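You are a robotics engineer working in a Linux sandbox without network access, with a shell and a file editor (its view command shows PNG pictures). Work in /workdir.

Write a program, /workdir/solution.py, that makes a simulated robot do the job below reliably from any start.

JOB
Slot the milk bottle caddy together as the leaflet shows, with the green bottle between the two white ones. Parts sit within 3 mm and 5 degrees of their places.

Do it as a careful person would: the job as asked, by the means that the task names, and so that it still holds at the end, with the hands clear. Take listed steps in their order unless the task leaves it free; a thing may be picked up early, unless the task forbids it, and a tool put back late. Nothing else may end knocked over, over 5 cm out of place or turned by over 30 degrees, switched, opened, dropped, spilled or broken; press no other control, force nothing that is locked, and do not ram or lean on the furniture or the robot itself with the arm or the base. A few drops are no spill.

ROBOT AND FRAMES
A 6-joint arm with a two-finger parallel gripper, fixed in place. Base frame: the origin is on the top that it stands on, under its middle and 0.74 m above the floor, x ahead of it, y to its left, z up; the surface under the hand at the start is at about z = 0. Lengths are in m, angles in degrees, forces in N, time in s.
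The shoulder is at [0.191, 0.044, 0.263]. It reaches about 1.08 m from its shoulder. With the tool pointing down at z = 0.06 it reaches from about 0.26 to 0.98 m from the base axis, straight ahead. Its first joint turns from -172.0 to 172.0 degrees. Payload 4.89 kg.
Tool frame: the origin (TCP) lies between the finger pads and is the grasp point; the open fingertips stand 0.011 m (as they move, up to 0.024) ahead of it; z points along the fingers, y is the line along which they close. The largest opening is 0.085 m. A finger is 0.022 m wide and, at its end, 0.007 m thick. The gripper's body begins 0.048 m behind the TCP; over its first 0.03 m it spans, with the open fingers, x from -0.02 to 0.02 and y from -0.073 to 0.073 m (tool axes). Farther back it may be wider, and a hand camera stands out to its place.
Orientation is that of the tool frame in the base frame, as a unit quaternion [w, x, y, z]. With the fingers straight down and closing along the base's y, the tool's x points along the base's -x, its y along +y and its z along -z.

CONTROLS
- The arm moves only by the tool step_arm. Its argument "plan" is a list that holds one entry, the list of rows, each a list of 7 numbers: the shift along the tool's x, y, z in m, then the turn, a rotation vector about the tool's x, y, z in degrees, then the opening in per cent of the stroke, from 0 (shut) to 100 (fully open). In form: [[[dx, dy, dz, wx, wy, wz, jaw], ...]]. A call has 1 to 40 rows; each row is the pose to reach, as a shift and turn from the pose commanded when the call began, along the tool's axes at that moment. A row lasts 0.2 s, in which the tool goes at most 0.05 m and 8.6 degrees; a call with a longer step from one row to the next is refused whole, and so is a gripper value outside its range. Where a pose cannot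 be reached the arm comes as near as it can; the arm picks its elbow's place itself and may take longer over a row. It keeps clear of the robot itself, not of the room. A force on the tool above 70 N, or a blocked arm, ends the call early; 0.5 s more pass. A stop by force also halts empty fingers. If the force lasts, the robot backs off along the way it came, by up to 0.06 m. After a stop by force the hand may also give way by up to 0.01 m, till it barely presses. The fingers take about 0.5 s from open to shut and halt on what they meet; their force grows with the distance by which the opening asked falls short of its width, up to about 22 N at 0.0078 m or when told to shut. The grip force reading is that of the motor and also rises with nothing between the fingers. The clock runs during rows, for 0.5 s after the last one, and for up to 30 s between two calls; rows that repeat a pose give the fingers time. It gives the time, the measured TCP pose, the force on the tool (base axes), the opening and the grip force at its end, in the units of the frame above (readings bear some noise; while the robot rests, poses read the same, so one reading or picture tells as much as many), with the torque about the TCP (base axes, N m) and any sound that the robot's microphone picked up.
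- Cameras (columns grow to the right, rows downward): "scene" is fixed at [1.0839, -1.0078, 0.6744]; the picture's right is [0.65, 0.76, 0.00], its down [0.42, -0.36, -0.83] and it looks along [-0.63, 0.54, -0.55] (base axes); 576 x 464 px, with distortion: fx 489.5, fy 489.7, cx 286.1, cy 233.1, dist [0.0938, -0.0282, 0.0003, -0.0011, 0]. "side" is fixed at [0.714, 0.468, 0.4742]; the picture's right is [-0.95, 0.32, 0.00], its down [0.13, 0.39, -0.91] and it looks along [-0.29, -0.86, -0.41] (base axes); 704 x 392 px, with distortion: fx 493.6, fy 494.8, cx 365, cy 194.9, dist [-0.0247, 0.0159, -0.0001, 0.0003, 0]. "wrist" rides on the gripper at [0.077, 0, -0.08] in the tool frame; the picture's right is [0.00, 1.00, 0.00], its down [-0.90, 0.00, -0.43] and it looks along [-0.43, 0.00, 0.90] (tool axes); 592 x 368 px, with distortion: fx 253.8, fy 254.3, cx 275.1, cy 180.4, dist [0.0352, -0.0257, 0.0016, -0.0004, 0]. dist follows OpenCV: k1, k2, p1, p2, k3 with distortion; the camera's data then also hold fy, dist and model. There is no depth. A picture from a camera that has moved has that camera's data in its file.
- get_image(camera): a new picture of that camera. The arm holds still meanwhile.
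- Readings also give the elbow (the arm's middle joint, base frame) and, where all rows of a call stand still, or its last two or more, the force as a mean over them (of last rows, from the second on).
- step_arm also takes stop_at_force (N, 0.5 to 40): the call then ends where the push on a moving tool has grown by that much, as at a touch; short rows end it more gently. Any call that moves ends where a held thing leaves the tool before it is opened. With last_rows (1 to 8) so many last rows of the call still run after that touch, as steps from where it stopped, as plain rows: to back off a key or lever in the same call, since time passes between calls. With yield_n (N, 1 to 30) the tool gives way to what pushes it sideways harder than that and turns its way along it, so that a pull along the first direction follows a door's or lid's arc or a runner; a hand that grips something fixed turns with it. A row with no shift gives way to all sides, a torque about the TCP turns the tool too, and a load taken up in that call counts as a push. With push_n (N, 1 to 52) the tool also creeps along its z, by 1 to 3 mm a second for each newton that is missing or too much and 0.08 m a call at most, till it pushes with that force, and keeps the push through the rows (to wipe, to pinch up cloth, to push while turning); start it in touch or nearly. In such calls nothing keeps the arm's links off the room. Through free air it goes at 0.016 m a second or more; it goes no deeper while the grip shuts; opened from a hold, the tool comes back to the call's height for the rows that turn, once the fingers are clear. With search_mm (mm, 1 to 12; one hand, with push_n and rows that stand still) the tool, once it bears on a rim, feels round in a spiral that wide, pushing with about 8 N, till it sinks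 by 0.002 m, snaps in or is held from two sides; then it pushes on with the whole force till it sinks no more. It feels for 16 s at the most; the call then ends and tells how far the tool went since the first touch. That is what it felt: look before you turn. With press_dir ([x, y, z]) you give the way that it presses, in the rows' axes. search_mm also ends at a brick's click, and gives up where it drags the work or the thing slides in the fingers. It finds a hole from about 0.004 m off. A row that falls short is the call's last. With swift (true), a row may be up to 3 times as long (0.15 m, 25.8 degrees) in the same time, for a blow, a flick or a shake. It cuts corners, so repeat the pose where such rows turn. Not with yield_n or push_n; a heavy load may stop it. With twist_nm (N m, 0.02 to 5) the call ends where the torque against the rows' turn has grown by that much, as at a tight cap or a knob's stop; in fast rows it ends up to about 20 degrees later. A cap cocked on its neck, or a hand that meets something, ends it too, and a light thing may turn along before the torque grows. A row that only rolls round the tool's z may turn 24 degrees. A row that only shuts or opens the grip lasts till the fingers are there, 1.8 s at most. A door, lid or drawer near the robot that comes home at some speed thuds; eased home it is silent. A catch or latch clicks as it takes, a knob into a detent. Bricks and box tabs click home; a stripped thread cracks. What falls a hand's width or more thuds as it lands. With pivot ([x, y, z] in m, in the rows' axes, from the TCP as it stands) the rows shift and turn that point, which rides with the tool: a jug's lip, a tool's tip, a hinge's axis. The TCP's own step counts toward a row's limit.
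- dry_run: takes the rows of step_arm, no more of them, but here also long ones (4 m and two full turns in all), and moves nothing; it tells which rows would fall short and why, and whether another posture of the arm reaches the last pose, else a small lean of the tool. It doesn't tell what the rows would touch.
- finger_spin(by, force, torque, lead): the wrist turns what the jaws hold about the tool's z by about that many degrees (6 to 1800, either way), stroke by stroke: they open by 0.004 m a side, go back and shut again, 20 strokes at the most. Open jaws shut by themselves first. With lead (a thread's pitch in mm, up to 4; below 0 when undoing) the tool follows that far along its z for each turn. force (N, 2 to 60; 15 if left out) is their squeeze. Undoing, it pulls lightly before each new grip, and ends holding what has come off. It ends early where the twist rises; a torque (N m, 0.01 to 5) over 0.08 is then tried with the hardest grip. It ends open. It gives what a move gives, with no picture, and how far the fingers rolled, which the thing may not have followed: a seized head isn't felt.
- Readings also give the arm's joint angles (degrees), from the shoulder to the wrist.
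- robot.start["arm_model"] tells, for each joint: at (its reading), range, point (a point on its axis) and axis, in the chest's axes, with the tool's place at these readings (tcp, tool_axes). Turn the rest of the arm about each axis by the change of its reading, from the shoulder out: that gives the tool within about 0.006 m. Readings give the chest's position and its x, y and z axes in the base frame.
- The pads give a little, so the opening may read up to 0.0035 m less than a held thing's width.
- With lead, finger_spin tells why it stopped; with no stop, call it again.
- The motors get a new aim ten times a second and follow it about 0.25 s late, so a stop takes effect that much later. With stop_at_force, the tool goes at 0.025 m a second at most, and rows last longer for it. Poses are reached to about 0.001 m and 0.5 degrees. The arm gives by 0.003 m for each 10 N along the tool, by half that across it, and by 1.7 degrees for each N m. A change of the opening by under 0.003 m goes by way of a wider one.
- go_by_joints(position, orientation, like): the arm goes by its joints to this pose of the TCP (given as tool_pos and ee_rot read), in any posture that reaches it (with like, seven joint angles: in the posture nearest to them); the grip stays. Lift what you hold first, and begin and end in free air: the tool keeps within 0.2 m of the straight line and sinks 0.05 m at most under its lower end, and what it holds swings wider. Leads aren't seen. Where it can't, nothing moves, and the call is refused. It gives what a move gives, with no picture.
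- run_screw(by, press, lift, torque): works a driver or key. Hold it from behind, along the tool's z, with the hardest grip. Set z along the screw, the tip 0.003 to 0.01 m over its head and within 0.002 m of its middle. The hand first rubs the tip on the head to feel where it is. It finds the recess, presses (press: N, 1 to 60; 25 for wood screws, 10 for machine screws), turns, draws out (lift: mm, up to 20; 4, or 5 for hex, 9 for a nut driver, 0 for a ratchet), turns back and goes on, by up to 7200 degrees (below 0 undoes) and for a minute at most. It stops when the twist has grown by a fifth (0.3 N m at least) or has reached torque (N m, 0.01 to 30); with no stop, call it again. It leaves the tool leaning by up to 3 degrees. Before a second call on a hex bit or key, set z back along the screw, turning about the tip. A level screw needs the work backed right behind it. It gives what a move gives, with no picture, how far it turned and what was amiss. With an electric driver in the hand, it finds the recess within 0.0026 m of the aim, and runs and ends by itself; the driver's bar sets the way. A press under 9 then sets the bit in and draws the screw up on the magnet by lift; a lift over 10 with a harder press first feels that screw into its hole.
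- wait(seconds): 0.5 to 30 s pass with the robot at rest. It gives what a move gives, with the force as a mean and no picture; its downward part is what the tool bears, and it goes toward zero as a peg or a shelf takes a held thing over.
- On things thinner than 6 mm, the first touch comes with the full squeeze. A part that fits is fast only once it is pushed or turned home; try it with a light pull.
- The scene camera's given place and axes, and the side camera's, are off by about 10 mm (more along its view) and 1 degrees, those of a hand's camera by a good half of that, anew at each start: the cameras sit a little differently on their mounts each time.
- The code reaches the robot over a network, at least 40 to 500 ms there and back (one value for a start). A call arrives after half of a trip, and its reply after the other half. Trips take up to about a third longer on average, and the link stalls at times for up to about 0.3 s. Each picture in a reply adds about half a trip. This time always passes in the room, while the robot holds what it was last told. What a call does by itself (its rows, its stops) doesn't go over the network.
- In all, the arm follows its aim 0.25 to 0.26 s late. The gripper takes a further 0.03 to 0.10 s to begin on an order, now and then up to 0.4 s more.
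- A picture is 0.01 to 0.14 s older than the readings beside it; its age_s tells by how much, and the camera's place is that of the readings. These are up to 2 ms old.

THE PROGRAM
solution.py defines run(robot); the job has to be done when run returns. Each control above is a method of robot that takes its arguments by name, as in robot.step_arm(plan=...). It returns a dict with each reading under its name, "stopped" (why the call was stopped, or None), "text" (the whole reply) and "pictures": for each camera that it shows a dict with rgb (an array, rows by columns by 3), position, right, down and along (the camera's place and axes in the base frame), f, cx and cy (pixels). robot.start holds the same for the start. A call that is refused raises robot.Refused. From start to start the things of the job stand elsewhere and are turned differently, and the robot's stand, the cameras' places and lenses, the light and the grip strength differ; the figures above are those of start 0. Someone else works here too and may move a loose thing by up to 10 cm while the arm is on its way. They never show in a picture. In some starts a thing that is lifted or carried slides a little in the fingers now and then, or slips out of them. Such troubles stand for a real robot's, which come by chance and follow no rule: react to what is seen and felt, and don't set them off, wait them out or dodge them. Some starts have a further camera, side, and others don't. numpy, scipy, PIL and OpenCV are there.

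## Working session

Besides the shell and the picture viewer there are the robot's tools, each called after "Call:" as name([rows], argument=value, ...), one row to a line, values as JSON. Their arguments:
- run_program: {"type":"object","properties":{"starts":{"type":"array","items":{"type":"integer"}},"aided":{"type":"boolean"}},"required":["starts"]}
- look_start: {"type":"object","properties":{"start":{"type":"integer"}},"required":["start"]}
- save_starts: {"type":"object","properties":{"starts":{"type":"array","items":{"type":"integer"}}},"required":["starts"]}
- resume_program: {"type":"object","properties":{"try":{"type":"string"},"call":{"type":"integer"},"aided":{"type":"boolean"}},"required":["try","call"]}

Start 0 reads:
t: 0.0
tool_pos: [0.3561, -0.4598, 0.28]
ee_rot: [0.0, 0.0, 1.0, 0.0]
ft_force: [-0.3, 0.1, -0.4]
wrist_torque: [-0.03, -0.03, 0.0]
finger_gap: 0.0852
grasp_force: 0.0
joint angles: [-71.4, 9.9, 0.0, 104.2, 114.1, 90.0, -71.3]
elbow: [0.0888, -0.0692, 0.6802]
chest position: [-0.001, 0.0001, 0.2629]
chest axes: [[1.0, 0.0009, 0.0], [-0.0009, 1.0, 0.0], [0.0, 0.0, 1.0]]
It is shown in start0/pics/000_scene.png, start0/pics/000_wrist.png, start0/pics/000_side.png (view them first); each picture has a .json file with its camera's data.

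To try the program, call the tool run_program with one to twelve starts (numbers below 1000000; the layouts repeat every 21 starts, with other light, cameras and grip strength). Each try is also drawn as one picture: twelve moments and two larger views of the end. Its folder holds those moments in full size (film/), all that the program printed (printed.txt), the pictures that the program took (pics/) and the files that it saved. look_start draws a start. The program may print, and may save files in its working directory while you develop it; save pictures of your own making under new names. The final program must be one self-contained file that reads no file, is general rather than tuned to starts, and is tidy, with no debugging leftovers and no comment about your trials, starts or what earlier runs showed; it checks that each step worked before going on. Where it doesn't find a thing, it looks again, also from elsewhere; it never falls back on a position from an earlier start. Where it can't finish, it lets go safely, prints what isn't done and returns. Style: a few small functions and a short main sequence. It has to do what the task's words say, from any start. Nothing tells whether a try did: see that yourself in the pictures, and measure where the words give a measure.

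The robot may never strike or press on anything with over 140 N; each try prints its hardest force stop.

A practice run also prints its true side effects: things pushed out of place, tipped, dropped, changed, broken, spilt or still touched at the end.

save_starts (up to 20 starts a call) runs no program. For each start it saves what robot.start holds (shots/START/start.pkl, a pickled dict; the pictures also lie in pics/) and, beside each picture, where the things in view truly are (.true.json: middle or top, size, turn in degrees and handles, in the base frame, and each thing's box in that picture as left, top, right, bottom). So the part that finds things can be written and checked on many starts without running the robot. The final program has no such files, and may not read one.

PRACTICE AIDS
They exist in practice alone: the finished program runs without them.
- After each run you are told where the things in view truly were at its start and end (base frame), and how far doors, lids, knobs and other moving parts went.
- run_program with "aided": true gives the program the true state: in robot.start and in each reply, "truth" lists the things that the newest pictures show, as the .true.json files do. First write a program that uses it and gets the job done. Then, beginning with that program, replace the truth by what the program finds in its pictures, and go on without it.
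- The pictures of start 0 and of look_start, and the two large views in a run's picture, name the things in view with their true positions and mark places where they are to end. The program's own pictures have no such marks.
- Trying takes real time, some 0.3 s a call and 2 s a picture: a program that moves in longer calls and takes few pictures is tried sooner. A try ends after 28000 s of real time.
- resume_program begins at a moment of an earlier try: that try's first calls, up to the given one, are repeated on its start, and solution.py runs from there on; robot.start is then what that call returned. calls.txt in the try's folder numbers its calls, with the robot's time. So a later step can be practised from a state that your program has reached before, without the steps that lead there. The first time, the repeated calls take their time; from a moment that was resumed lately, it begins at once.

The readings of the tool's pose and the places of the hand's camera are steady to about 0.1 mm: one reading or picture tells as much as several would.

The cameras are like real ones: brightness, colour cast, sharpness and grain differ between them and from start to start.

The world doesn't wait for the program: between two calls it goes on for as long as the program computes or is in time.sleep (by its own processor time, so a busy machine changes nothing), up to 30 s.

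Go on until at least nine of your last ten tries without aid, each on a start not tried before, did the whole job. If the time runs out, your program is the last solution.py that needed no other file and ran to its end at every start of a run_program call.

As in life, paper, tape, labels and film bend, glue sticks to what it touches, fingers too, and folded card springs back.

```bash
cd /workdir; ls -laR . | head -50; cat start0/pics/*.json; nproc; free -g
```

```text
.:
total 16
drwxr-xr-x  4 agent agent 4096 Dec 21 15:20 .
drwxr-xr-x 22 root  root  4096 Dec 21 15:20 ..
drwxr-xr-x  2 agent agent 4096 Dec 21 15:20 pics
drwxr-xr-x  3 agent agent 4096 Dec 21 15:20 start0

./pics:
total 8
drwxr-xr-x 2 agent agent 4096 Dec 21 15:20 .
drwxr-xr-x 4 agent agent 4096 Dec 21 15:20 ..

./start0:
total 12
drwxr-xr-x 3 agent agent 4096 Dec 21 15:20 .
drwxr-xr-x 4 agent agent 4096 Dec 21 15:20 ..
drwxr-xr-x 2 agent agent 4096 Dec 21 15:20 pics

./start0/pics:
total 1044
drwxr-xr-x 2 agent agent   4096 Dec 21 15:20 .
drwxr-xr-x 3 agent agent   4096 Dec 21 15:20 ..
-rw-r--r-- 1 agent agent    276 Jan  1  1970 000_scene.json
-rw-r--r-- 1 agent agent 360511 Jan  1  1970 000_scene.png
-rw-r--r-- 1 agent agent    273 Jan  1  1970 000_side.json
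-rw-r--r-- 1 agent agent 384434 Jan  1  1970 000_side.png
-rw-r--r-- 1 agent agent    275 Jan  1  1970 000_wrist.json
-rw-r--r-- 1 agent agent 296131 Jan  1  1970 000_wrist.png
{"position": [1.0839, -1.0078, 0.6744], "right": [0.6492, 0.7606, 0.0], "down": [0.4209, -0.3592, -0.833], "along": [-0.6336, 0.5408, -0.5533], "f": 489.5, "cx": 286.1, "cy": 233.1, "fy": 489.7, "dist": [0.0938, -0.0282, 0.0003, -0.0011, 0], "model": "radial", "age_s": 0.082}{"position": [0.714, 0.468, 0.4742], "right": [-0.9488, 0.316, 0.0], "down": [0.1301, 0.3905, -0.9114], "along": [-0.288, -0.8647, -0.4116], "f": 493.6, "cx": 365.0, "cy": 194.9, "fy": 494.8, "dist": [-0.0247, 0.0159, -0.0001, 0.0003, 0], "model": "radial", "age_s": 0.065}{"position": [0.2791, -0.4606, 0.3598], "right": [-0.0017, 1.0, 0.0004], "down": [0.9019, 0.0012, 0.4321], "along": [0.4321, 0.0011, -0.9019], "f": 253.8, "cx": 275.1, "cy": 180.4, "fy": 254.3, "dist": [0.0352, -0.0257, 0.0016, -0.0004, 0], "model": "radial", "age_s": 0.087}2
               total        used        free      shared  buff/cache   available
Mem:               3           0           3           0           0           3
Swap:              0           0           0
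```

View /workdir/start0/pics/000_scene.png

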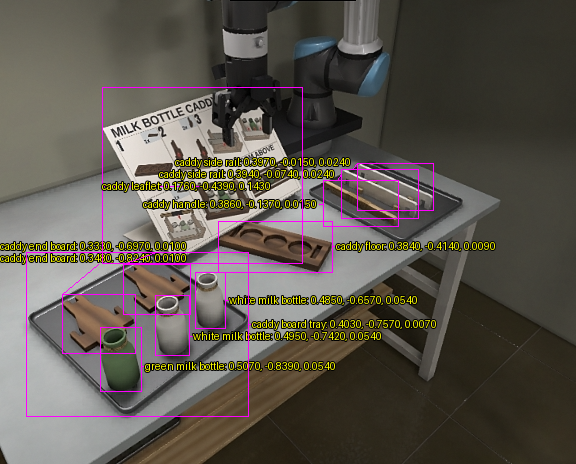

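View /workdir/start0/pics/000_wrist.png

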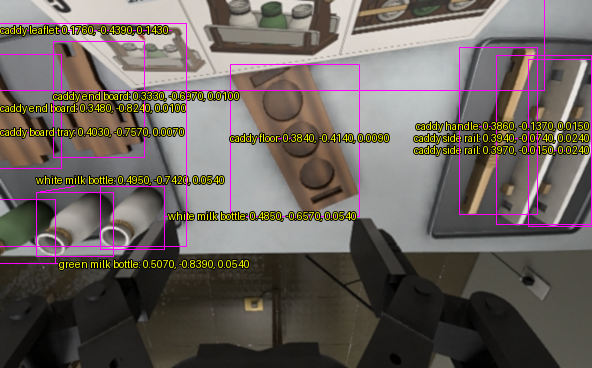

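View /workdir/start0/pics/000_side.png

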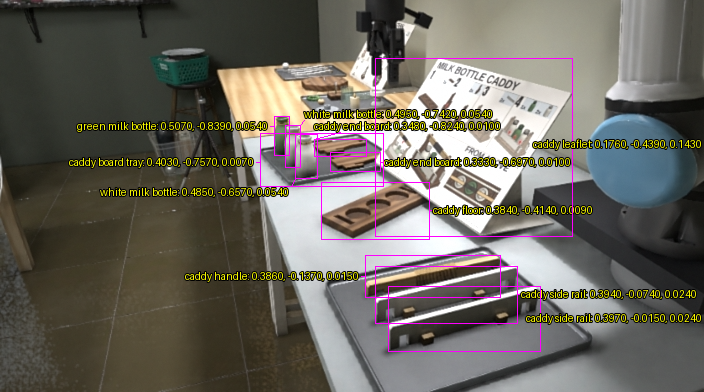

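Call:
save_starts(starts=[0,1,2,3,4,5,6,7,8,9,10,11,12,13,14,15,16,17,18,19])

```text
shots/0: start.pkl, pics/000_scene.true.json, pics/000_wrist.true.json, pics/000_side.true.json
shots/1: start.pkl, pics/000_scene.true.json, pics/000_wrist.true.json, pics/000_side.true.json
start 2: the simulator could not run this start; take another
shots/3: start.pkl, pics/000_scene.true.json, pics/000_wrist.true.json, pics/000_side.true.json
shots/4: start.pkl, pics/000_scene.true.json, pics/000_wrist.true.json, pics/000_side.true.json
shots/5: start.pkl, pics/000_scene.true.json, pics/000_wrist.true.json, pics/000_side.true.json
shots/6: start.pkl, pics/000_scene.true.json, pics/000_wrist.true.json, pics/000_side.true.json
shots/7: start.pkl, pics/000_scene.true.json, pics/000_wrist.true.json, pics/000_side.true.json
shots/8: start.pkl, pics/000_scene.true.json, pics/000_wrist.true.json, pics/000_side.true.json
shots/9: start.pkl, pics/000_scene.true.json, pics/000_wrist.true.json, pics/000_side.true.json
shots/10: start.pkl, pics/000_scene.true.json, pics/000_wrist.true.json, pics/000_side.true.json
shots/11: start.pkl, pics/000_scene.true.json, pics/000_wrist.true.json, pics/000_side.true.json
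shots/12: start.pkl, pics/000_scene.true.json, pics/000_wrist.true.json, pics/000_side.true.json
shots/13: start.pkl, pics/000_scene.true.json, pics/000_wrist.true.json, pics/000_side.true.json
shots/14: start.pkl, pics/000_scene.true.json, pics/000_wrist.true.json, pics/000_side.true.json
shots/15: start.pkl, pics/000_scene.true.json, pics/000_wrist.true.json, pics/000_side.true.json
shots/16: start.pkl, pics/000_scene.true.json, pics/000_wrist.true.json, pics/000_side.true.json
shots/17: start.pkl, pics/000_scene.true.json, pics/000_wrist.true.json, pics/000_side.true.json
shots/18: start.pkl, pics/000_scene.true.json, pics/000_wrist.true.json, pics/000_side.true.json
shots/19: start.pkl, pics/000_scene.true.json, pics/000_wrist.true.json, pics/000_side.true.json
```

Call:
look_start(start=1)

```text
t: 0.0
tool_pos: [0.099, -0.4337, 0.3204]
ee_rot: [0.0, 0.001, 1.0, 0.0]
ft_force: [-0.4, 0.5, 0.1]
wrist_torque: [-0.02, 0.0, 0.02]
finger_gap: 0.0853
grasp_force: 0.0
joint angles: [-102.8, -7.9, 0.0, 115.9, 108.1, 90.0, -102.7]
elbow: [0.0801, 0.0538, 0.6857]
chest position: [-0.0, -0.0001, 0.263]
chest axes: [[1.0, -0.0004, 0.0], [0.0004, 1.0, 0.0], [0.0, 0.0, 1.0]]
pictures: runs/002_start1/pics/000_scene.png, runs/002_start1/pics/000_wrist.png, runs/002_start1/pics/000_side.png
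```

```bash
cd /workdir; ls -R shots/0 runs; for f in shots/0/pics/*.true.json; do echo $f; cat $f; echo; done; python3 -c "
import pickle
d=pickle.load(open('shots/0/start.pkl','rb'))
for k,v in d.items():
    if k=='pictures':
        for c,p in v.items(): print(c,{a:(b.shape if a=='rgb' else b) for a,b in p.items()})
    else: print(k,v)
"; python3 -V; pip list 2>/dev/null
```

```text
runs:
002_start1

runs/002_start1:
pics

runs/002_start1/pics:
000_scene.json
000_scene.png
000_side.json
000_side.png
000_wrist.json
000_wrist.png

shots/0:
pics
start.pkl

shots/0/pics:
000_scene.json
000_scene.png
000_scene.true.json
000_side.json
000_side.png
000_side.true.json
000_wrist.json
000_wrist.png
000_wrist.true.json
shots/0/pics/000_scene.true.json
{"time_s": 0.0, "things": [{"name": "caddy floor", "centre": [0.384, -0.414, 0.009], "size": [0.24, 0.094, 0.018], "yaw": -154.0, "tilt": 0, "foot_top_z": [0.0, 0.018], "box": [218, 221, 332, 272]}, {"name": "caddy end board", "centre": [0.348, -0.824, 0.01], "size": [0.094, 0.012, 0.146], "yaw": 97.0, "tilt": 90, "foot_top_z": [0.004, 0.016], "box": [62, 294, 135, 353]}, {"name": "caddy side rail", "centre": [0.394, -0.074, 0.024], "size": [0.24, 0.008, 0.04], "yaw": -178.0, "tilt": 0, "foot_top_z": [0.004, 0.044], "box": [341, 169, 418, 218]}, {"name": "caddy end board", "centre": [0.333, -0.697, 0.01], "size": [0.094, 0.012, 0.146], "yaw": 97.0, "tilt": 90, "foot_top_z": [0.004, 0.016], "box": [123, 264, 190, 314]}, {"name": "caddy side rail", "centre": [0.397, -0.015, 0.024], "size": [0.24, 0.008, 0.04], "yaw": -178.0, "tilt": 0, "foot_top_z": [0.004, 0.044], "box": [357, 163, 433, 210]}, {"name": "caddy handle", "centre": [0.386, -0.137, 0.015], "size": [0.24, 0.012, 0.022], "yaw": -180.0, "tilt": 0, "foot_top_z": [0.004,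 0.026], "box": [323, 180, 398, 226]}, {"name": "white milk bottle", "centre": [0.485, -0.657, 0.054], "size": [0.05, 0.05, 0.1], "yaw": -173.0, "tilt": 0, "foot_top_z": [0.004, 0.104], "box": [195, 272, 225, 328]}, {"name": "green milk bottle", "centre": [0.507, -0.839, 0.054], "size": [0.05, 0.05, 0.1], "yaw": 164.0, "tilt": 0, "foot_top_z": [0.004, 0.104], "box": [100, 327, 141, 391]}, {"name": "white milk bottle", "centre": [0.495, -0.742, 0.054], "size": [0.05, 0.05, 0.1], "yaw": -173.0, "tilt": 0, "foot_top_z": [0.004, 0.104], "box": [155, 295, 189, 355]}, {"name": "caddy leaflet", "centre": [0.176, -0.439, 0.143], "size": [0.42, 0.193, 0.265], "yaw": 98.0, "tilt": 6, "foot_top_z": [0.0, 0.285], "box": [102, 87, 302, 263]}, {"name": "caddy board tray", "centre": [0.403, -0.757, 0.007], "size": [0.27, 0.31, 0.014], "yaw": 98.0, "tilt": 0, "foot_top_z": [0.0, 0.014], "box": [26, 252, 248, 416]}]}
shots/0/pics/000_side.true.json
{"time_s": 0.0, "things": [{"name": "caddy floor", "centre": [0.384, -0.414, 0.009], "size": [0.24, 0.094, 0.018], "yaw": -154.0, "tilt": 0, "foot_top_z": [0.0, 0.018], "box": [321, 182, 429, 239]}, {"name": "caddy end board", "centre": [0.348, -0.824, 0.01], "size": [0.094, 0.012, 0.146], "yaw": 97.0, "tilt": 90, "foot_top_z": [0.004, 0.016], "box": [314, 139, 366, 156]}, {"name": "caddy side rail", "centre": [0.394, -0.074, 0.024], "size": [0.24, 0.008, 0.04], "yaw": -178.0, "tilt": 0, "foot_top_z": [0.004, 0.044], "box": [375, 266, 517, 323]}, {"name": "caddy end board", "centre": [0.333, -0.697, 0.01], "size": [0.094, 0.012, 0.146], "yaw": 97.0, "tilt": 90, "foot_top_z": [0.004, 0.016], "box": [330, 152, 380, 171]}, {"name": "caddy side rail", "centre": [0.397, -0.015, 0.024], "size": [0.24, 0.008, 0.04], "yaw": -178.0, "tilt": 0, "foot_top_z":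 [0.004, 0.044], "box": [388, 286, 540, 351]}, {"name": "caddy handle", "centre": [0.386, -0.137, 0.015], "size": [0.24, 0.012, 0.022], "yaw": -180.0, "tilt": 0, "foot_top_z": [0.004, 0.026], "box": [365, 255, 500, 297]}, {"name": "white milk bottle", "centre": [0.485, -0.657, 0.054], "size": [0.05, 0.05, 0.1], "yaw": -173.0, "tilt": 0, "foot_top_z": [0.004, 0.104], "box": [295, 134, 317, 178]}, {"name": "green milk bottle", "centre": [0.507, -0.839, 0.054], "size": [0.05, 0.05, 0.1], "yaw": 164.0, "tilt": 0, "foot_top_z": [0.004, 0.104], "box": [274, 116, 289, 155]}, {"name": "white milk bottle", "centre": [0.495, -0.742, 0.054], "size": [0.05, 0.05, 0.1], "yaw": -173.0, "tilt": 0, "foot_top_z": [0.004, 0.104], "box": [285, 125, 300, 167]}, {"name": "caddy leaflet", "centre": [0.176, -0.439, 0.143], "size": [0.42, 0.193, 0.265], "yaw": 98.0, "tilt": 6, "foot_top_z": [0.0, 0.285], "box": [375, 58, 572, 236]}, {"name": "caddy board tray", "centre": [0.403, -0.757, 0.007], "size": [0.27, 0.31, 0.014], "yaw": 98.0, "tilt": 0, "foot_top_z": [0.0, 0.014], "box": [260, 133, 383, 186]}]}
shots/0/pics/000_wrist.true.json
{"time_s": 0.0, "things": [{"name": "caddy floor", "centre": [0.384, -0.414, 0.009], "size": [0.24, 0.094, 0.018], "yaw": -154.0, "tilt": 0, "foot_top_z": [0.0, 0.018], "box": [230, 64, 359, 216]}, {"name": "caddy end board", "centre": [0.348, -0.824, 0.01], "size": [0.094, 0.012, 0.146], "yaw": 97.0, "tilt": 90, "foot_top_z": [0.004, 0.016], "box": [-41, 54, 61, 168]}, {"name": "caddy side rail", "centre": [0.394, -0.074, 0.024], "size": [0.24, 0.008, 0.04], "yaw": -178.0, "tilt": 0, "foot_top_z": [0.004, 0.044], "box": [496, 55, 591, 224]}, {"name": "caddy end board", "centre": [0.333, -0.697, 0.01], "size": [0.094, 0.012, 0.146], "yaw": 97.0, "tilt": 90, "foot_top_z":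 [0.004, 0.016], "box": [53, 41, 144, 157]}, {"name": "caddy side rail", "centre": [0.397, -0.015, 0.024], "size": [0.24, 0.008, 0.04], "yaw": -178.0, "tilt": 0, "foot_top_z": [0.004, 0.044], "box": [528, 59, 611, 226]}, {"name": "caddy handle", "centre": [0.386, -0.137, 0.015], "size": [0.24, 0.012, 0.022], "yaw": -180.0, "tilt": 0, "foot_top_z": [0.004, 0.026], "box": [459, 47, 537, 214]}, {"name": "white milk bottle", "centre": [0.485, -0.657, 0.054], "size": [0.05, 0.05, 0.1], "yaw": -173.0, "tilt": 0, "foot_top_z": [0.004, 0.104], "box": [100, 186, 164, 249]}, {"name": "green milk bottle", "centre": [0.507, -0.839, 0.054], "size": [0.05, 0.05, 0.1], "yaw": 164.0, "tilt": 0, "foot_top_z": [0.004, 0.104], "box": [-33, 199, 55, 263]}, {"name": "white milk bottle", "centre": [0.495, -0.742, 0.054], "size": [0.05, 0.05, 0.1], "yaw": -173.0, "tilt": 0, "foot_top_z": [0.004, 0.104], "box": [36, 192, 113, 256]}, {"name": "caddy leaflet", "centre": [0.176, -0.439, 0.143], "size": [0.42, 0.193, 0.265], "yaw": 98.0, "tilt": 6, "foot_top_z": [0.0, 0.285], "box": [-11, -31, 544, 90]}, {"name": "caddy board tray", "centre": [0.403, -0.757, 0.007], "size": [0.27, 0.31, 0.014], "yaw": 98.0, "tilt": 0, "foot_top_z": [0.0, 0.014], "box": [-61, 23, 186, 246]}]}
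stopped None
text t: 0.0
tool_pos: [0.3561, -0.4598, 0.28]
ee_rot: [0.0, 0.0, 1.0, 0.0]
ft_force: [-0.3, 0.1, -0.4]
wrist_torque: [-0.03, -0.03, 0.0]
finger_gap: 0.0852
grasp_force: 0.0
joint angles: [-71.4, 9.9, 0.0, 104.2, 114.1, 90.0, -71.3]
elbow: [0.0888, -0.0692, 0.6802]
chest position: [-0.001, 0.0001, 0.2629]
chest axes: [[1.0, 0.0009, 0.0], [-0.0009, 1.0, 0.0], [0.0, 0.0, 1.0]]
t 0.0
tool_pos [0.3561, -0.4598, 0.28]
ee_rot [0.0, 0.0, 1.0, 0.0]
ft_force [-0.3, 0.1, -0.4]
wrist_torque [-0.03, -0.03, 0.0]
finger_gap 0.0852
grasp_force 0.0
joint angles [-71.4, 9.9, 0.0, 104.2, 114.1, 90.0, -71.3]
elbow [0.0888, -0.0692, 0.6802]
chest position [-0.001, 0.0001, 0.2629]
chest axes [[1.0, 0.0009, 0.0], [-0.0009, 1.0, 0.0], [0.0, 0.0, 1.0]]
scene {'position': array([ 1.0839, -1.0078,  0.6744]), 'right': array([0.6492, 0.7606, 0.    ]), 'down': array([ 0.4209, -0.3592, -0.833 ]), 'along': array([-0.6336,  0.5408, -0.5533]), 'f': 489.5, 'cx': 286.1, 'cy': 233.1, 'fy': 489.7, 'dist': array([ 0.0938, -0.0282,  0.0003, -0.0011,  0.    ]), 'model': 'radial', 'age_s': 0.082, 'rgb': (464, 576, 3)}
wrist {'position': array([ 0.2791, -0.4606,  0.3598]), 'right': array([-1.7e-03,  1.0e+00,  4.0e-04]), 'down': array([0.9019, 0.0012, 0.4321]), 'along': array([ 0.4321,  0.0011, -0.9019]), 'f': 253.8, 'cx': 275.1, 'cy': 180.4, 'fy': 254.3, 'dist': array([ 0.0352, -0.0257,  0.0016, -0.0004,  0.    ]), 'model': 'radial', 'age_s': 0.087, 'rgb': (368, 592, 3)}
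side {'position': array([0.714 , 0.468 , 0.4742]), 'right': array([-0.9488,  0.316 ,  0.    ]), 'down': array([ 0.1301,  0.3905, -0.9114]), 'along': array([-0.288 , -0.8647, -0.4116]), 'f': 493.6, 'cx': 365.0, 'cy': 194.9, 'fy': 494.8, 'dist': array([-0.0247,  0.0159, -0.0001,  0.0003,  0.    ]), 'model': 'radial', 'age_s': 0.065, 'rgb': (392, 704, 3)}
arm_model {'at': [-71.36, 9.87, 0.0, 104.19, 114.07, 90.0, -71.3], 'range': [[-170.0, 170.0], [-95.0, 112.0], [0.0, 0.0], [2.0, 164.0], [-66.0, 273.0], [-170.0, 170.0], [-175.0, 175.0]], 'point': [[0.06, 0.0, 0.0], [0.1908, 0.0441, 0.0], [0.1908, 0.0441, 0.0], [0.0899, -0.0668, 0.4187], [0.2044, -0.406, 0.2589], [0.3247, -0.3654, 0.2589], [0.3567, -0.4601, 0.159]], 'axis': [[0.0, 0.0, 1.0], [0.9475, 0.3197, 0.0], [0.0, 0.0, 0.0], [0.9475, 0.3197, 0.0], [-0.9475, -0.3197, 0.0], [-0.3197, 0.9475, -0.0002], [0.0001, -0.0002, -1.0]], 'slides': [False, False, False, False, False, False, False], 'tcp': [0.3567, -0.4602, 0.0169], 'tool_axes': [[-1.0, 0.0009, -0.0001], [0.0009, 1.0, -0.0002], [0.0001, -0.0002, -1.0]]}
Python 3.13.15
```

View /workdir/runs/002_start1/pics/000_scene.png

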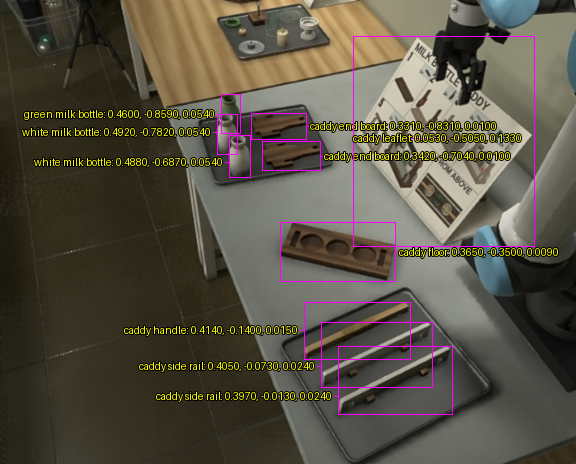

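View /workdir/runs/002_start1/pics/000_wrist.png

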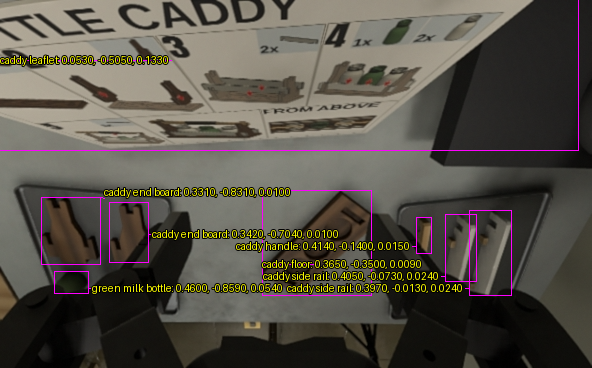

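```bash
cd /workdir; cat > /tmp/m.py <<'E'
import pickle,json,glob,numpy as np,cv2,os
S=[s for s in range(21) if os.path.exists(f'shots/{s}')]
ims=[];iw=[]
for s in S:
    d=pickle.load(open(f'shots/{s}/start.pkl','rb'))
    th={}
    for f in glob.glob(f'shots/{s}/pics/*.true.json'):
        for t in json.load(open(f))['things']:
            th[(t['name'],tuple(t['centre']))]=t
    print(s,d['tool_pos'],d['ee_rot'],list(d['pictures']),d['pictures']['scene']['position'],d['pictures']['wrist']['rgb'].shape,d['pictures']['wrist']['f'],d['arm_model']['point'][0])
    for k in sorted(th): 
        t=th[k]; print('    ',t['name'][:14],t['centre'],t['size'],t['yaw'],t['tilt'])
    im=cv2.resize(d['pictures']['scene']['rgb'],(480,380)); cv2.putText(im,str(s),(5,25),0,1,(255,255,0),2); ims.append(im)
    im=cv2.resize(d['pictures']['wrist']['rgb'],(480,300)); cv2.putText(im,str(s),(5,25),0,1,(255,255,0),2); iw.append(im)
for n,L in (('scene',ims),('wrist',iw)):
    while len(L)%4: L.append(L[0]*0)
    cv2.imwrite(f'/tmp/{n}.png',np.vstack([np.hstack(L[i:i+4]) for i in range(0,len(L),4)])[...,::-1])
E
python3 /tmp/m.py | head -130
```

```text
0 [0.3561, -0.4598, 0.28] [0.0, 0.0, 1.0, 0.0] ['scene', 'wrist', 'side'] [ 1.0839 -1.0078  0.6744] (368, 592, 3) 253.8 [0.06, 0.0, 0.0]
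     caddy board tr [0.403, -0.757, 0.007] [0.27, 0.31, 0.014] 98.0 0
     caddy end boar [0.333, -0.697, 0.01] [0.094, 0.012, 0.146] 97.0 90
     caddy end boar [0.348, -0.824, 0.01] [0.094, 0.012, 0.146] 97.0 90
     caddy floor [0.384, -0.414, 0.009] [0.24, 0.094, 0.018] -154.0 0
     caddy handle [0.386, -0.137, 0.015] [0.24, 0.012, 0.022] -180.0 0
     caddy leaflet [0.176, -0.439, 0.143] [0.42, 0.193, 0.265] 98.0 6
     caddy side rai [0.394, -0.074, 0.024] [0.24, 0.008, 0.04] -178.0 0
     caddy side rai [0.397, -0.015, 0.024] [0.24, 0.008, 0.04] -178.0 0
     green milk bot [0.507, -0.839, 0.054] [0.05, 0.05, 0.1] 164.0 0
     white milk bot [0.485, -0.657, 0.054] [0.05, 0.05, 0.1] -173.0 0
     white milk bot [0.495, -0.742, 0.054] [0.05, 0.05, 0.1] -173.0 0
1 [0.099, -0.4337, 0.3204] [0.0, 0.001, 1.0, 0.0] ['scene', 'wrist', 'side'] [0.7949 0.4579 1.0317] (368, 592, 3) 253.8 [0.06, 0.0, 0.0]
     caddy end boar [0.331, -0.831, 0.01] [0.094, 0.012, 0.146] 85.0 90
     caddy end boar [0.342, -0.704, 0.01] [0.094, 0.012, 0.146] 85.0 90
     caddy floor [0.365, -0.35, 0.009] [0.24, 0.094, 0.018] 143.0 0
     caddy handle [0.414, -0.14, 0.015] [0.24, 0.012, 0.022] -172.0 0
     caddy leaflet [0.053, -0.505, 0.133] [0.42, 0.193, 0.265] 94.0 0
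     caddy side rai [0.397, -0.013, 0.024] [0.24, 0.008, 0.04] -172.0 0
     caddy side rai [0.405, -0.073, 0.024] [0.24, 0.008, 0.04] -172.0 0
     green milk bot [0.46, -0.859, 0.054] [0.05, 0.05, 0.1] 22.0 0
     white milk bot [0.488, -0.687, 0.054] [0.05, 0.05, 0.1] -114.0 0
     white milk bot [0.492, -0.782, 0.054] [0.05, 0.05, 0.1] 175.0 0
3 [0.5146, -0.0561, 0.2814] [0.0, 0.001, 1.0, 0.0] ['scene', 'wrist', 'side'] [ 1.0549 -1.4049  1.4612] (368, 592, 3) 253.8 [0.06, 0.0, 0.0]
     caddy end boar [0.344, -0.87, 0.01] [0.094, 0.012, 0.146] 86.0 90
     caddy end boar [0.352, -0.742, 0.01] [0.094, 0.012, 0.146] 86.0 90
     caddy floor [0.317, -0.443, 0.009] [0.24, 0.094, 0.018] 29.0 0
     caddy handle [0.406, -0.041, 0.015] [0.24, 0.012, 0.022] -161.0 0
     caddy rail tra [0.416, -0.135, 0.009] [0.27, 0.31, 0.018] 96.0 0
     caddy side rai [0.412, -0.095, 0.024] [0.24, 0.008, 0.04] -174.0 0
     caddy side rai [0.418, -0.155, 0.024] [0.24, 0.008, 0.04] -174.0 0
     green milk bot [0.498, -0.902, 0.054] [0.05, 0.05, 0.1] 176.0 0
     white milk bot [0.495, -0.557, 0.05] [0.05, 0.05, 0.1] -122.0 0
     white milk bot [0.505, -0.72, 0.054] [0.05, 0.05, 0.1] 42.0 0
4 [0.1523, -0.5491, 0.3475] [0.0, 0.001, 1.0, 0.0] ['scene', 'wrist', 'side'] [ 0.986  -0.8899  0.809 ] (368, 592, 3) 253.8 [0.06, 0.0, 0.0]
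     caddy end boar [0.339, -0.821, 0.01] [0.094, 0.012, 0.146] 88.0 90
     caddy end boar [0.343, -0.693, 0.01] [0.094, 0.012, 0.146] 88.0 90
     caddy floor [0.37, -0.454, 0.009] [0.24, 0.094, 0.018] -141.0 0
     caddy handle [0.374, -0.098, 0.015] [0.24, 0.012, 0.022] -161.0 0
     caddy leaflet [0.077, -0.501, 0.133] [0.42, 0.193, 0.265] 98.0 0
     caddy side rai [0.368, 0.01, 0.024] [0.24, 0.008, 0.04] -173.0 0
     caddy side rai [0.375, -0.05, 0.024] [0.24, 0.008, 0.04] -173.0 0
     green milk bot [0.512, -0.861, 0.054] [0.05, 0.05, 0.1] 39.0 0
     white milk bot [0.499, -0.677, 0.054] [0.05, 0.05, 0.1] 178.0 0
     white milk bot [0.521, -0.765, 0.054] [0.05, 0.05, 0.1] 70.0 0
5 [0.2493, -0.4841, 0.2922] [0.0, 0.001, 1.0, 0.0] ['scene', 'wrist', 'side'] [ 1.048  -0.997   0.6658] (368, 592, 3) 253.8 [0.06, 0.0, 0.0]
     caddy end boar [0.347, -0.75, 0.01] [0.094, 0.012, 0.146] 95.0 90
     caddy end boar [0.359, -0.877, 0.01] [0.094, 0.012, 0.146] 95.0 90
     caddy floor [0.401, -0.447, 0.009] [0.24, 0.094, 0.018] -15.0 0
     caddy handle [0.36, -0.293, 0.011] [0.24, 0.012, 0.022] 5.0 0
     caddy leaflet [0.044, -0.493, 0.133] [0.42, 0.193, 0.265] 103.0 0
     caddy side rai [0.408, -0.135, 0.024] [0.24, 0.008, 0.04] 179.0 0
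     caddy side rai [0.409, -0.075, 0.024] [0.24, 0.008, 0.04] 179.0 0
     green milk bot [0.516, -0.883, 0.054] [0.05, 0.05, 0.1] -175.0 0
     white milk bot [0.449, -0.599, 0.05] [0.05, 0.05, 0.1] -161.0 0
     white milk bot [0.522, -0.743, 0.054] [0.05, 0.05, 0.1] -23.0 0
6 [0.0532, -0.6071, 0.2516] [0.0, 0.001, 1.0, 0.0] ['scene', 'wrist', 'side'] [ 0.7401 -0.9982  0.8941] (368, 592, 3) 253.8 [0.06, 0.0, 0.0]
     caddy end boar [0.308, -0.767, 0.01] [0.094, 0.012, 0.146] 91.0 90
     caddy end boar [0.31, -0.895, 0.01] [0.094, 0.012, 0.146] 91.0 90
     caddy floor [0.323, -0.436, 0.009] [0.24, 0.094, 0.018] -111.0 0
     caddy handle [0.323, -0.173, 0.015] [0.24, 0.012, 0.022] 170.0 0
     caddy leaflet [0.004, -0.441, 0.133] [0.42, 0.193, 0.265] 92.0 0
     caddy side rai [0.334, -0.106, 0.024] [0.24, 0.008, 0.04] 170.0 0
     caddy side rai [0.345, -0.047, 0.024] [0.24, 0.008, 0.04] 170.0 0
     green milk bot [0.467, -0.913, 0.054] [0.05, 0.05, 0.1] -179.0 0
     white milk bot [0.464, -0.743, 0.054] [0.05, 0.05, 0.1] -179.0 0
     white milk bot [0.486, -0.815, 0.054] [0.05, 0.05, 0.1] -87.0 0
7 [0.3473, -0.3243, 0.2569] [0.0, 0.001, 1.0, 0.0] ['scene', 'wrist', 'side'] [ 0.7765 -0.9734  0.835 ] (368, 592, 3) 253.8 [0.06, 0.0, 0.0]
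     caddy end boar [0.344, -0.659, 0.01] [0.094, 0.012, 0.146] 96.0 90
     caddy end boar [0.357, -0.786, 0.01] [0.094, 0.012, 0.146] 96.0 90
     caddy floor [0.364, -0.418, 0.009] [0.24, 0.094, 0.018] 74.0 0
     caddy handle [0.387, -0.129, 0.015] [0.24, 0.012, 0.022] 175.0 0
     caddy leaflet [0.049, -0.447, 0.133] [0.42, 0.193, 0.265] 81.0 0
     caddy rail tra [0.394, -0.042, 0.009] [0.27, 0.31, 0.018] 85.0 0
     caddy side rai [0.393, -0.062, 0.024] [0.24, 0.008, 0.04] 175.0 0
     caddy side rai [0.398, -0.002, 0.024] [0.24, 0.008, 0.04] 175.0 0
     green milk bot [0.514, -0.792, 0.054] [0.05, 0.05, 0.1] -174.0 0
     white milk bot [0.506, -0.708, 0.054] [0.05, 0.05, 0.1] -174.0 0
     white milk bot [0.511, -0.616, 0.054] [0.05, 0.05, 0.1] -53.0 0
8 [0.3182, -0.5631, 0.3477] [0.0, 0.0, 1.0, 0.0] ['scene', 'wrist', 'side'] [ 1.2287 -1.0077  0.961 ] (368, 592, 3) 253.8 [0.06, 0.0, 0.0]
     caddy board tr [0.342, -0.768, 0.007] [0.27, 0.31, 0.014] 90.0 0
     caddy end boar [0.281, -0.832, 0.01] [0.094, 0.012, 0.146] 90.0 90
     caddy end boar [0.281, -0.704, 0.01] [0.094, 0.012, 0.146] 90.0 90
     caddy floor [0.265, -0.415, 0.009] [0.24, 0.094, 0.018] -88.0 0
     caddy handle [0.4, 0.034, 0.015] [0.24, 0.012, 0.022] 179.0 0
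     caddy leaflet [0.028, -0.5, 0.133] [0.42, 0.193, 0.265] 102.0 0
     caddy side rai [0.376, -0.09, 0.024] [0.24, 0.008, 0.04] 178.0 0
     caddy side rai [0.379, -0.03, 0.024] [0.24, 0.008, 0.04] 178.0 0
     green milk bot [0.451, -0.774, 0.054] [0.05, 0.05, 0.1] 124.0 0
     white milk bot [0.382, -0.569, 0.05] [0.05, 0.05, 0.1] -127.0 0
     white milk bot [0.454, -0.662, 0.054] [0.05, 0.05, 0.1] 16.0 0
9 [0.5291, -0.1938, 0.3195] [0.0, 0.001, 1.0, 0.0] ['scene', 'wrist', 'side'] [ 0.8119 -1.168   0.6541] (368, 592, 3) 253.8 [0.06, 0.0, 0.0]
     caddy end boar [0.333, -0.671, 0.01] [0.094, 0.012, 0.146] 91.0 90
     caddy end boar [0.336, -0.799, 0.01] [0.094, 0.012, 0.146] 91.0 90
     caddy floor [0.438, -0.421, 0.009] [0.24, 0.094, 0.018] -28.0 0
     caddy handle [0.457, -0.15, 0.015] [0.24, 0.012, 0.022] 170.0 0
     caddy rail tra [0.419, -0.069, 0.009] [0.27, 0.31, 0.018] 96.0 0
     caddy side rai [0.413, -0.029, 0.024] [0.24, 0.008, 0.04] -174.0 0
     caddy side rai [0.419, -0.089, 0.024] [0.24, 0.008, 0.04] -174.0 0
     green milk bot [0.472, -0.817, 0.054] [0.05, 0.05, 0.1] -165.0 0
     white milk bot [0.489, -0.646, 0.054] [0.05, 0.05, 0.1] -179.0 0
     white milk bot [0.491, -0.731, 0.054] [0.05, 0.05, 0.1] -179.0 0
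10 [0.5065, -0.0113, 0.319] [0.0, 0.0, 1.0, 0.0] ['scene', 'wrist', 'side'] [ 0.8769 -1.1025  0.7307] (368, 592, 3) 253.8 [0.06, 0.0, 0.0]
     caddy end boar [0.351, -0.718, 0.01] [0.094, 0.012, 0.146] 90.0 90
     caddy end boar [0.352, -0.846, 0.01] [0.094, 0.012, 0.146] 90.0 90
     caddy floor [0.329, -0.411, 0.009] [0.24, 0.094, 0.018] 63.0 0
     caddy handle [0.382, -0.122, 0.015] [0.24, 0.012, 0.022] -171.0 0
     caddy rail tra [0.394, -0.066, 0.009] [0.27, 0.31, 0.018] 93.0 0
     caddy side rai [0.392, -0.026, 0.024] [0.24, 0.008, 0.04] -177.0 0
     caddy side rai [0.395, -0.085, 0.024] [0.24, 0.008, 0.04] -177.0 0
     green milk bot [0.508, -0.866, 0.054] [0.05, 0.05, 0.1] -180.0 0
     white milk bot [0.492, -0.708, 0.054] [0.05, 0.05, 0.1] 83.0 0
     white milk bot [0.526, -0.518, 0.05] [0.05, 0.05, 0.1] -150.0 0
11 [0.228, -0.4423, 0.2706] [0.0, 0.001, 1.0, 0.0] ['scene', 'wrist', 'side'] [ 0.8536 -1.1401  0.6283] (368, 592, 3) 253.8 [0.06, 0.0, 0.0]
     caddy board tr [0.409, -0.743, 0.007] [0.27, 0.31, 0.014] 88.0 0
     caddy end boar [0.346, -0.805, 0.01] [0.094, 0.012, 0.146] 88.0 90
     caddy end boar [0.35, -0.677, 0.01] [0.094, 0.012, 0.146] 88.0 90
     caddy floor [0.382, -0.389, 0.009] [0.24, 0.094, 0.018] 81.0 0
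     caddy handle [0.402, -0.132, 0.015] [0.24, 0.012, 0.022] -177.0 0
     caddy leaflet [0.047, -0.628, 0.133] [0.42, 0.193, 0.265] 78.0 0
     caddy side rai [0.396, -0.004, 0.024] [0.24, 0.008, 0.04] -177.0 0
     caddy side rai [0.399, -0.064, 0.024] [0.24, 0.008, 0.04] -177.0 0
     green milk bot [0.483, -0.787, 0.054] [0.05, 0.05, 0.1] 179.0 0
     white milk bot [0.501, -0.669, 0.054] [0.05, 0.05, 0.1] 105.0 0
     white milk bot [0.503, -0.549, 0.05] [0.05, 0.05, 0.1] 14.0 0
12 [0.2247, -0.6066, 0.2551] [0.0, 0.0, 1.0, 0.0] ['scene', 'wrist', 'side'] [0.9959 0.009  0.7283] (368, 592, 3) 253.8 [0.06, 0.0, 0.0]
     caddy board tr [0.349, -0.797, 0.007] [0.27, 0.31, 0.014] 83.0 0
     caddy end boar [0.28, -0.853, 0.01] [0.094, 0.012, 0.146] 83.0 90
     caddy end boar [0.296, -0.726, 0.01] [0.094, 0.012, 0.146] 83.0 90
     caddy floor [0.29, -0.42, 0.009] [0.24, 0.094, 0.018] 70.0 0Exception ignored on flushing sys.stdout:
BrokenPipeError: [Errno 32] Broken pipe
```

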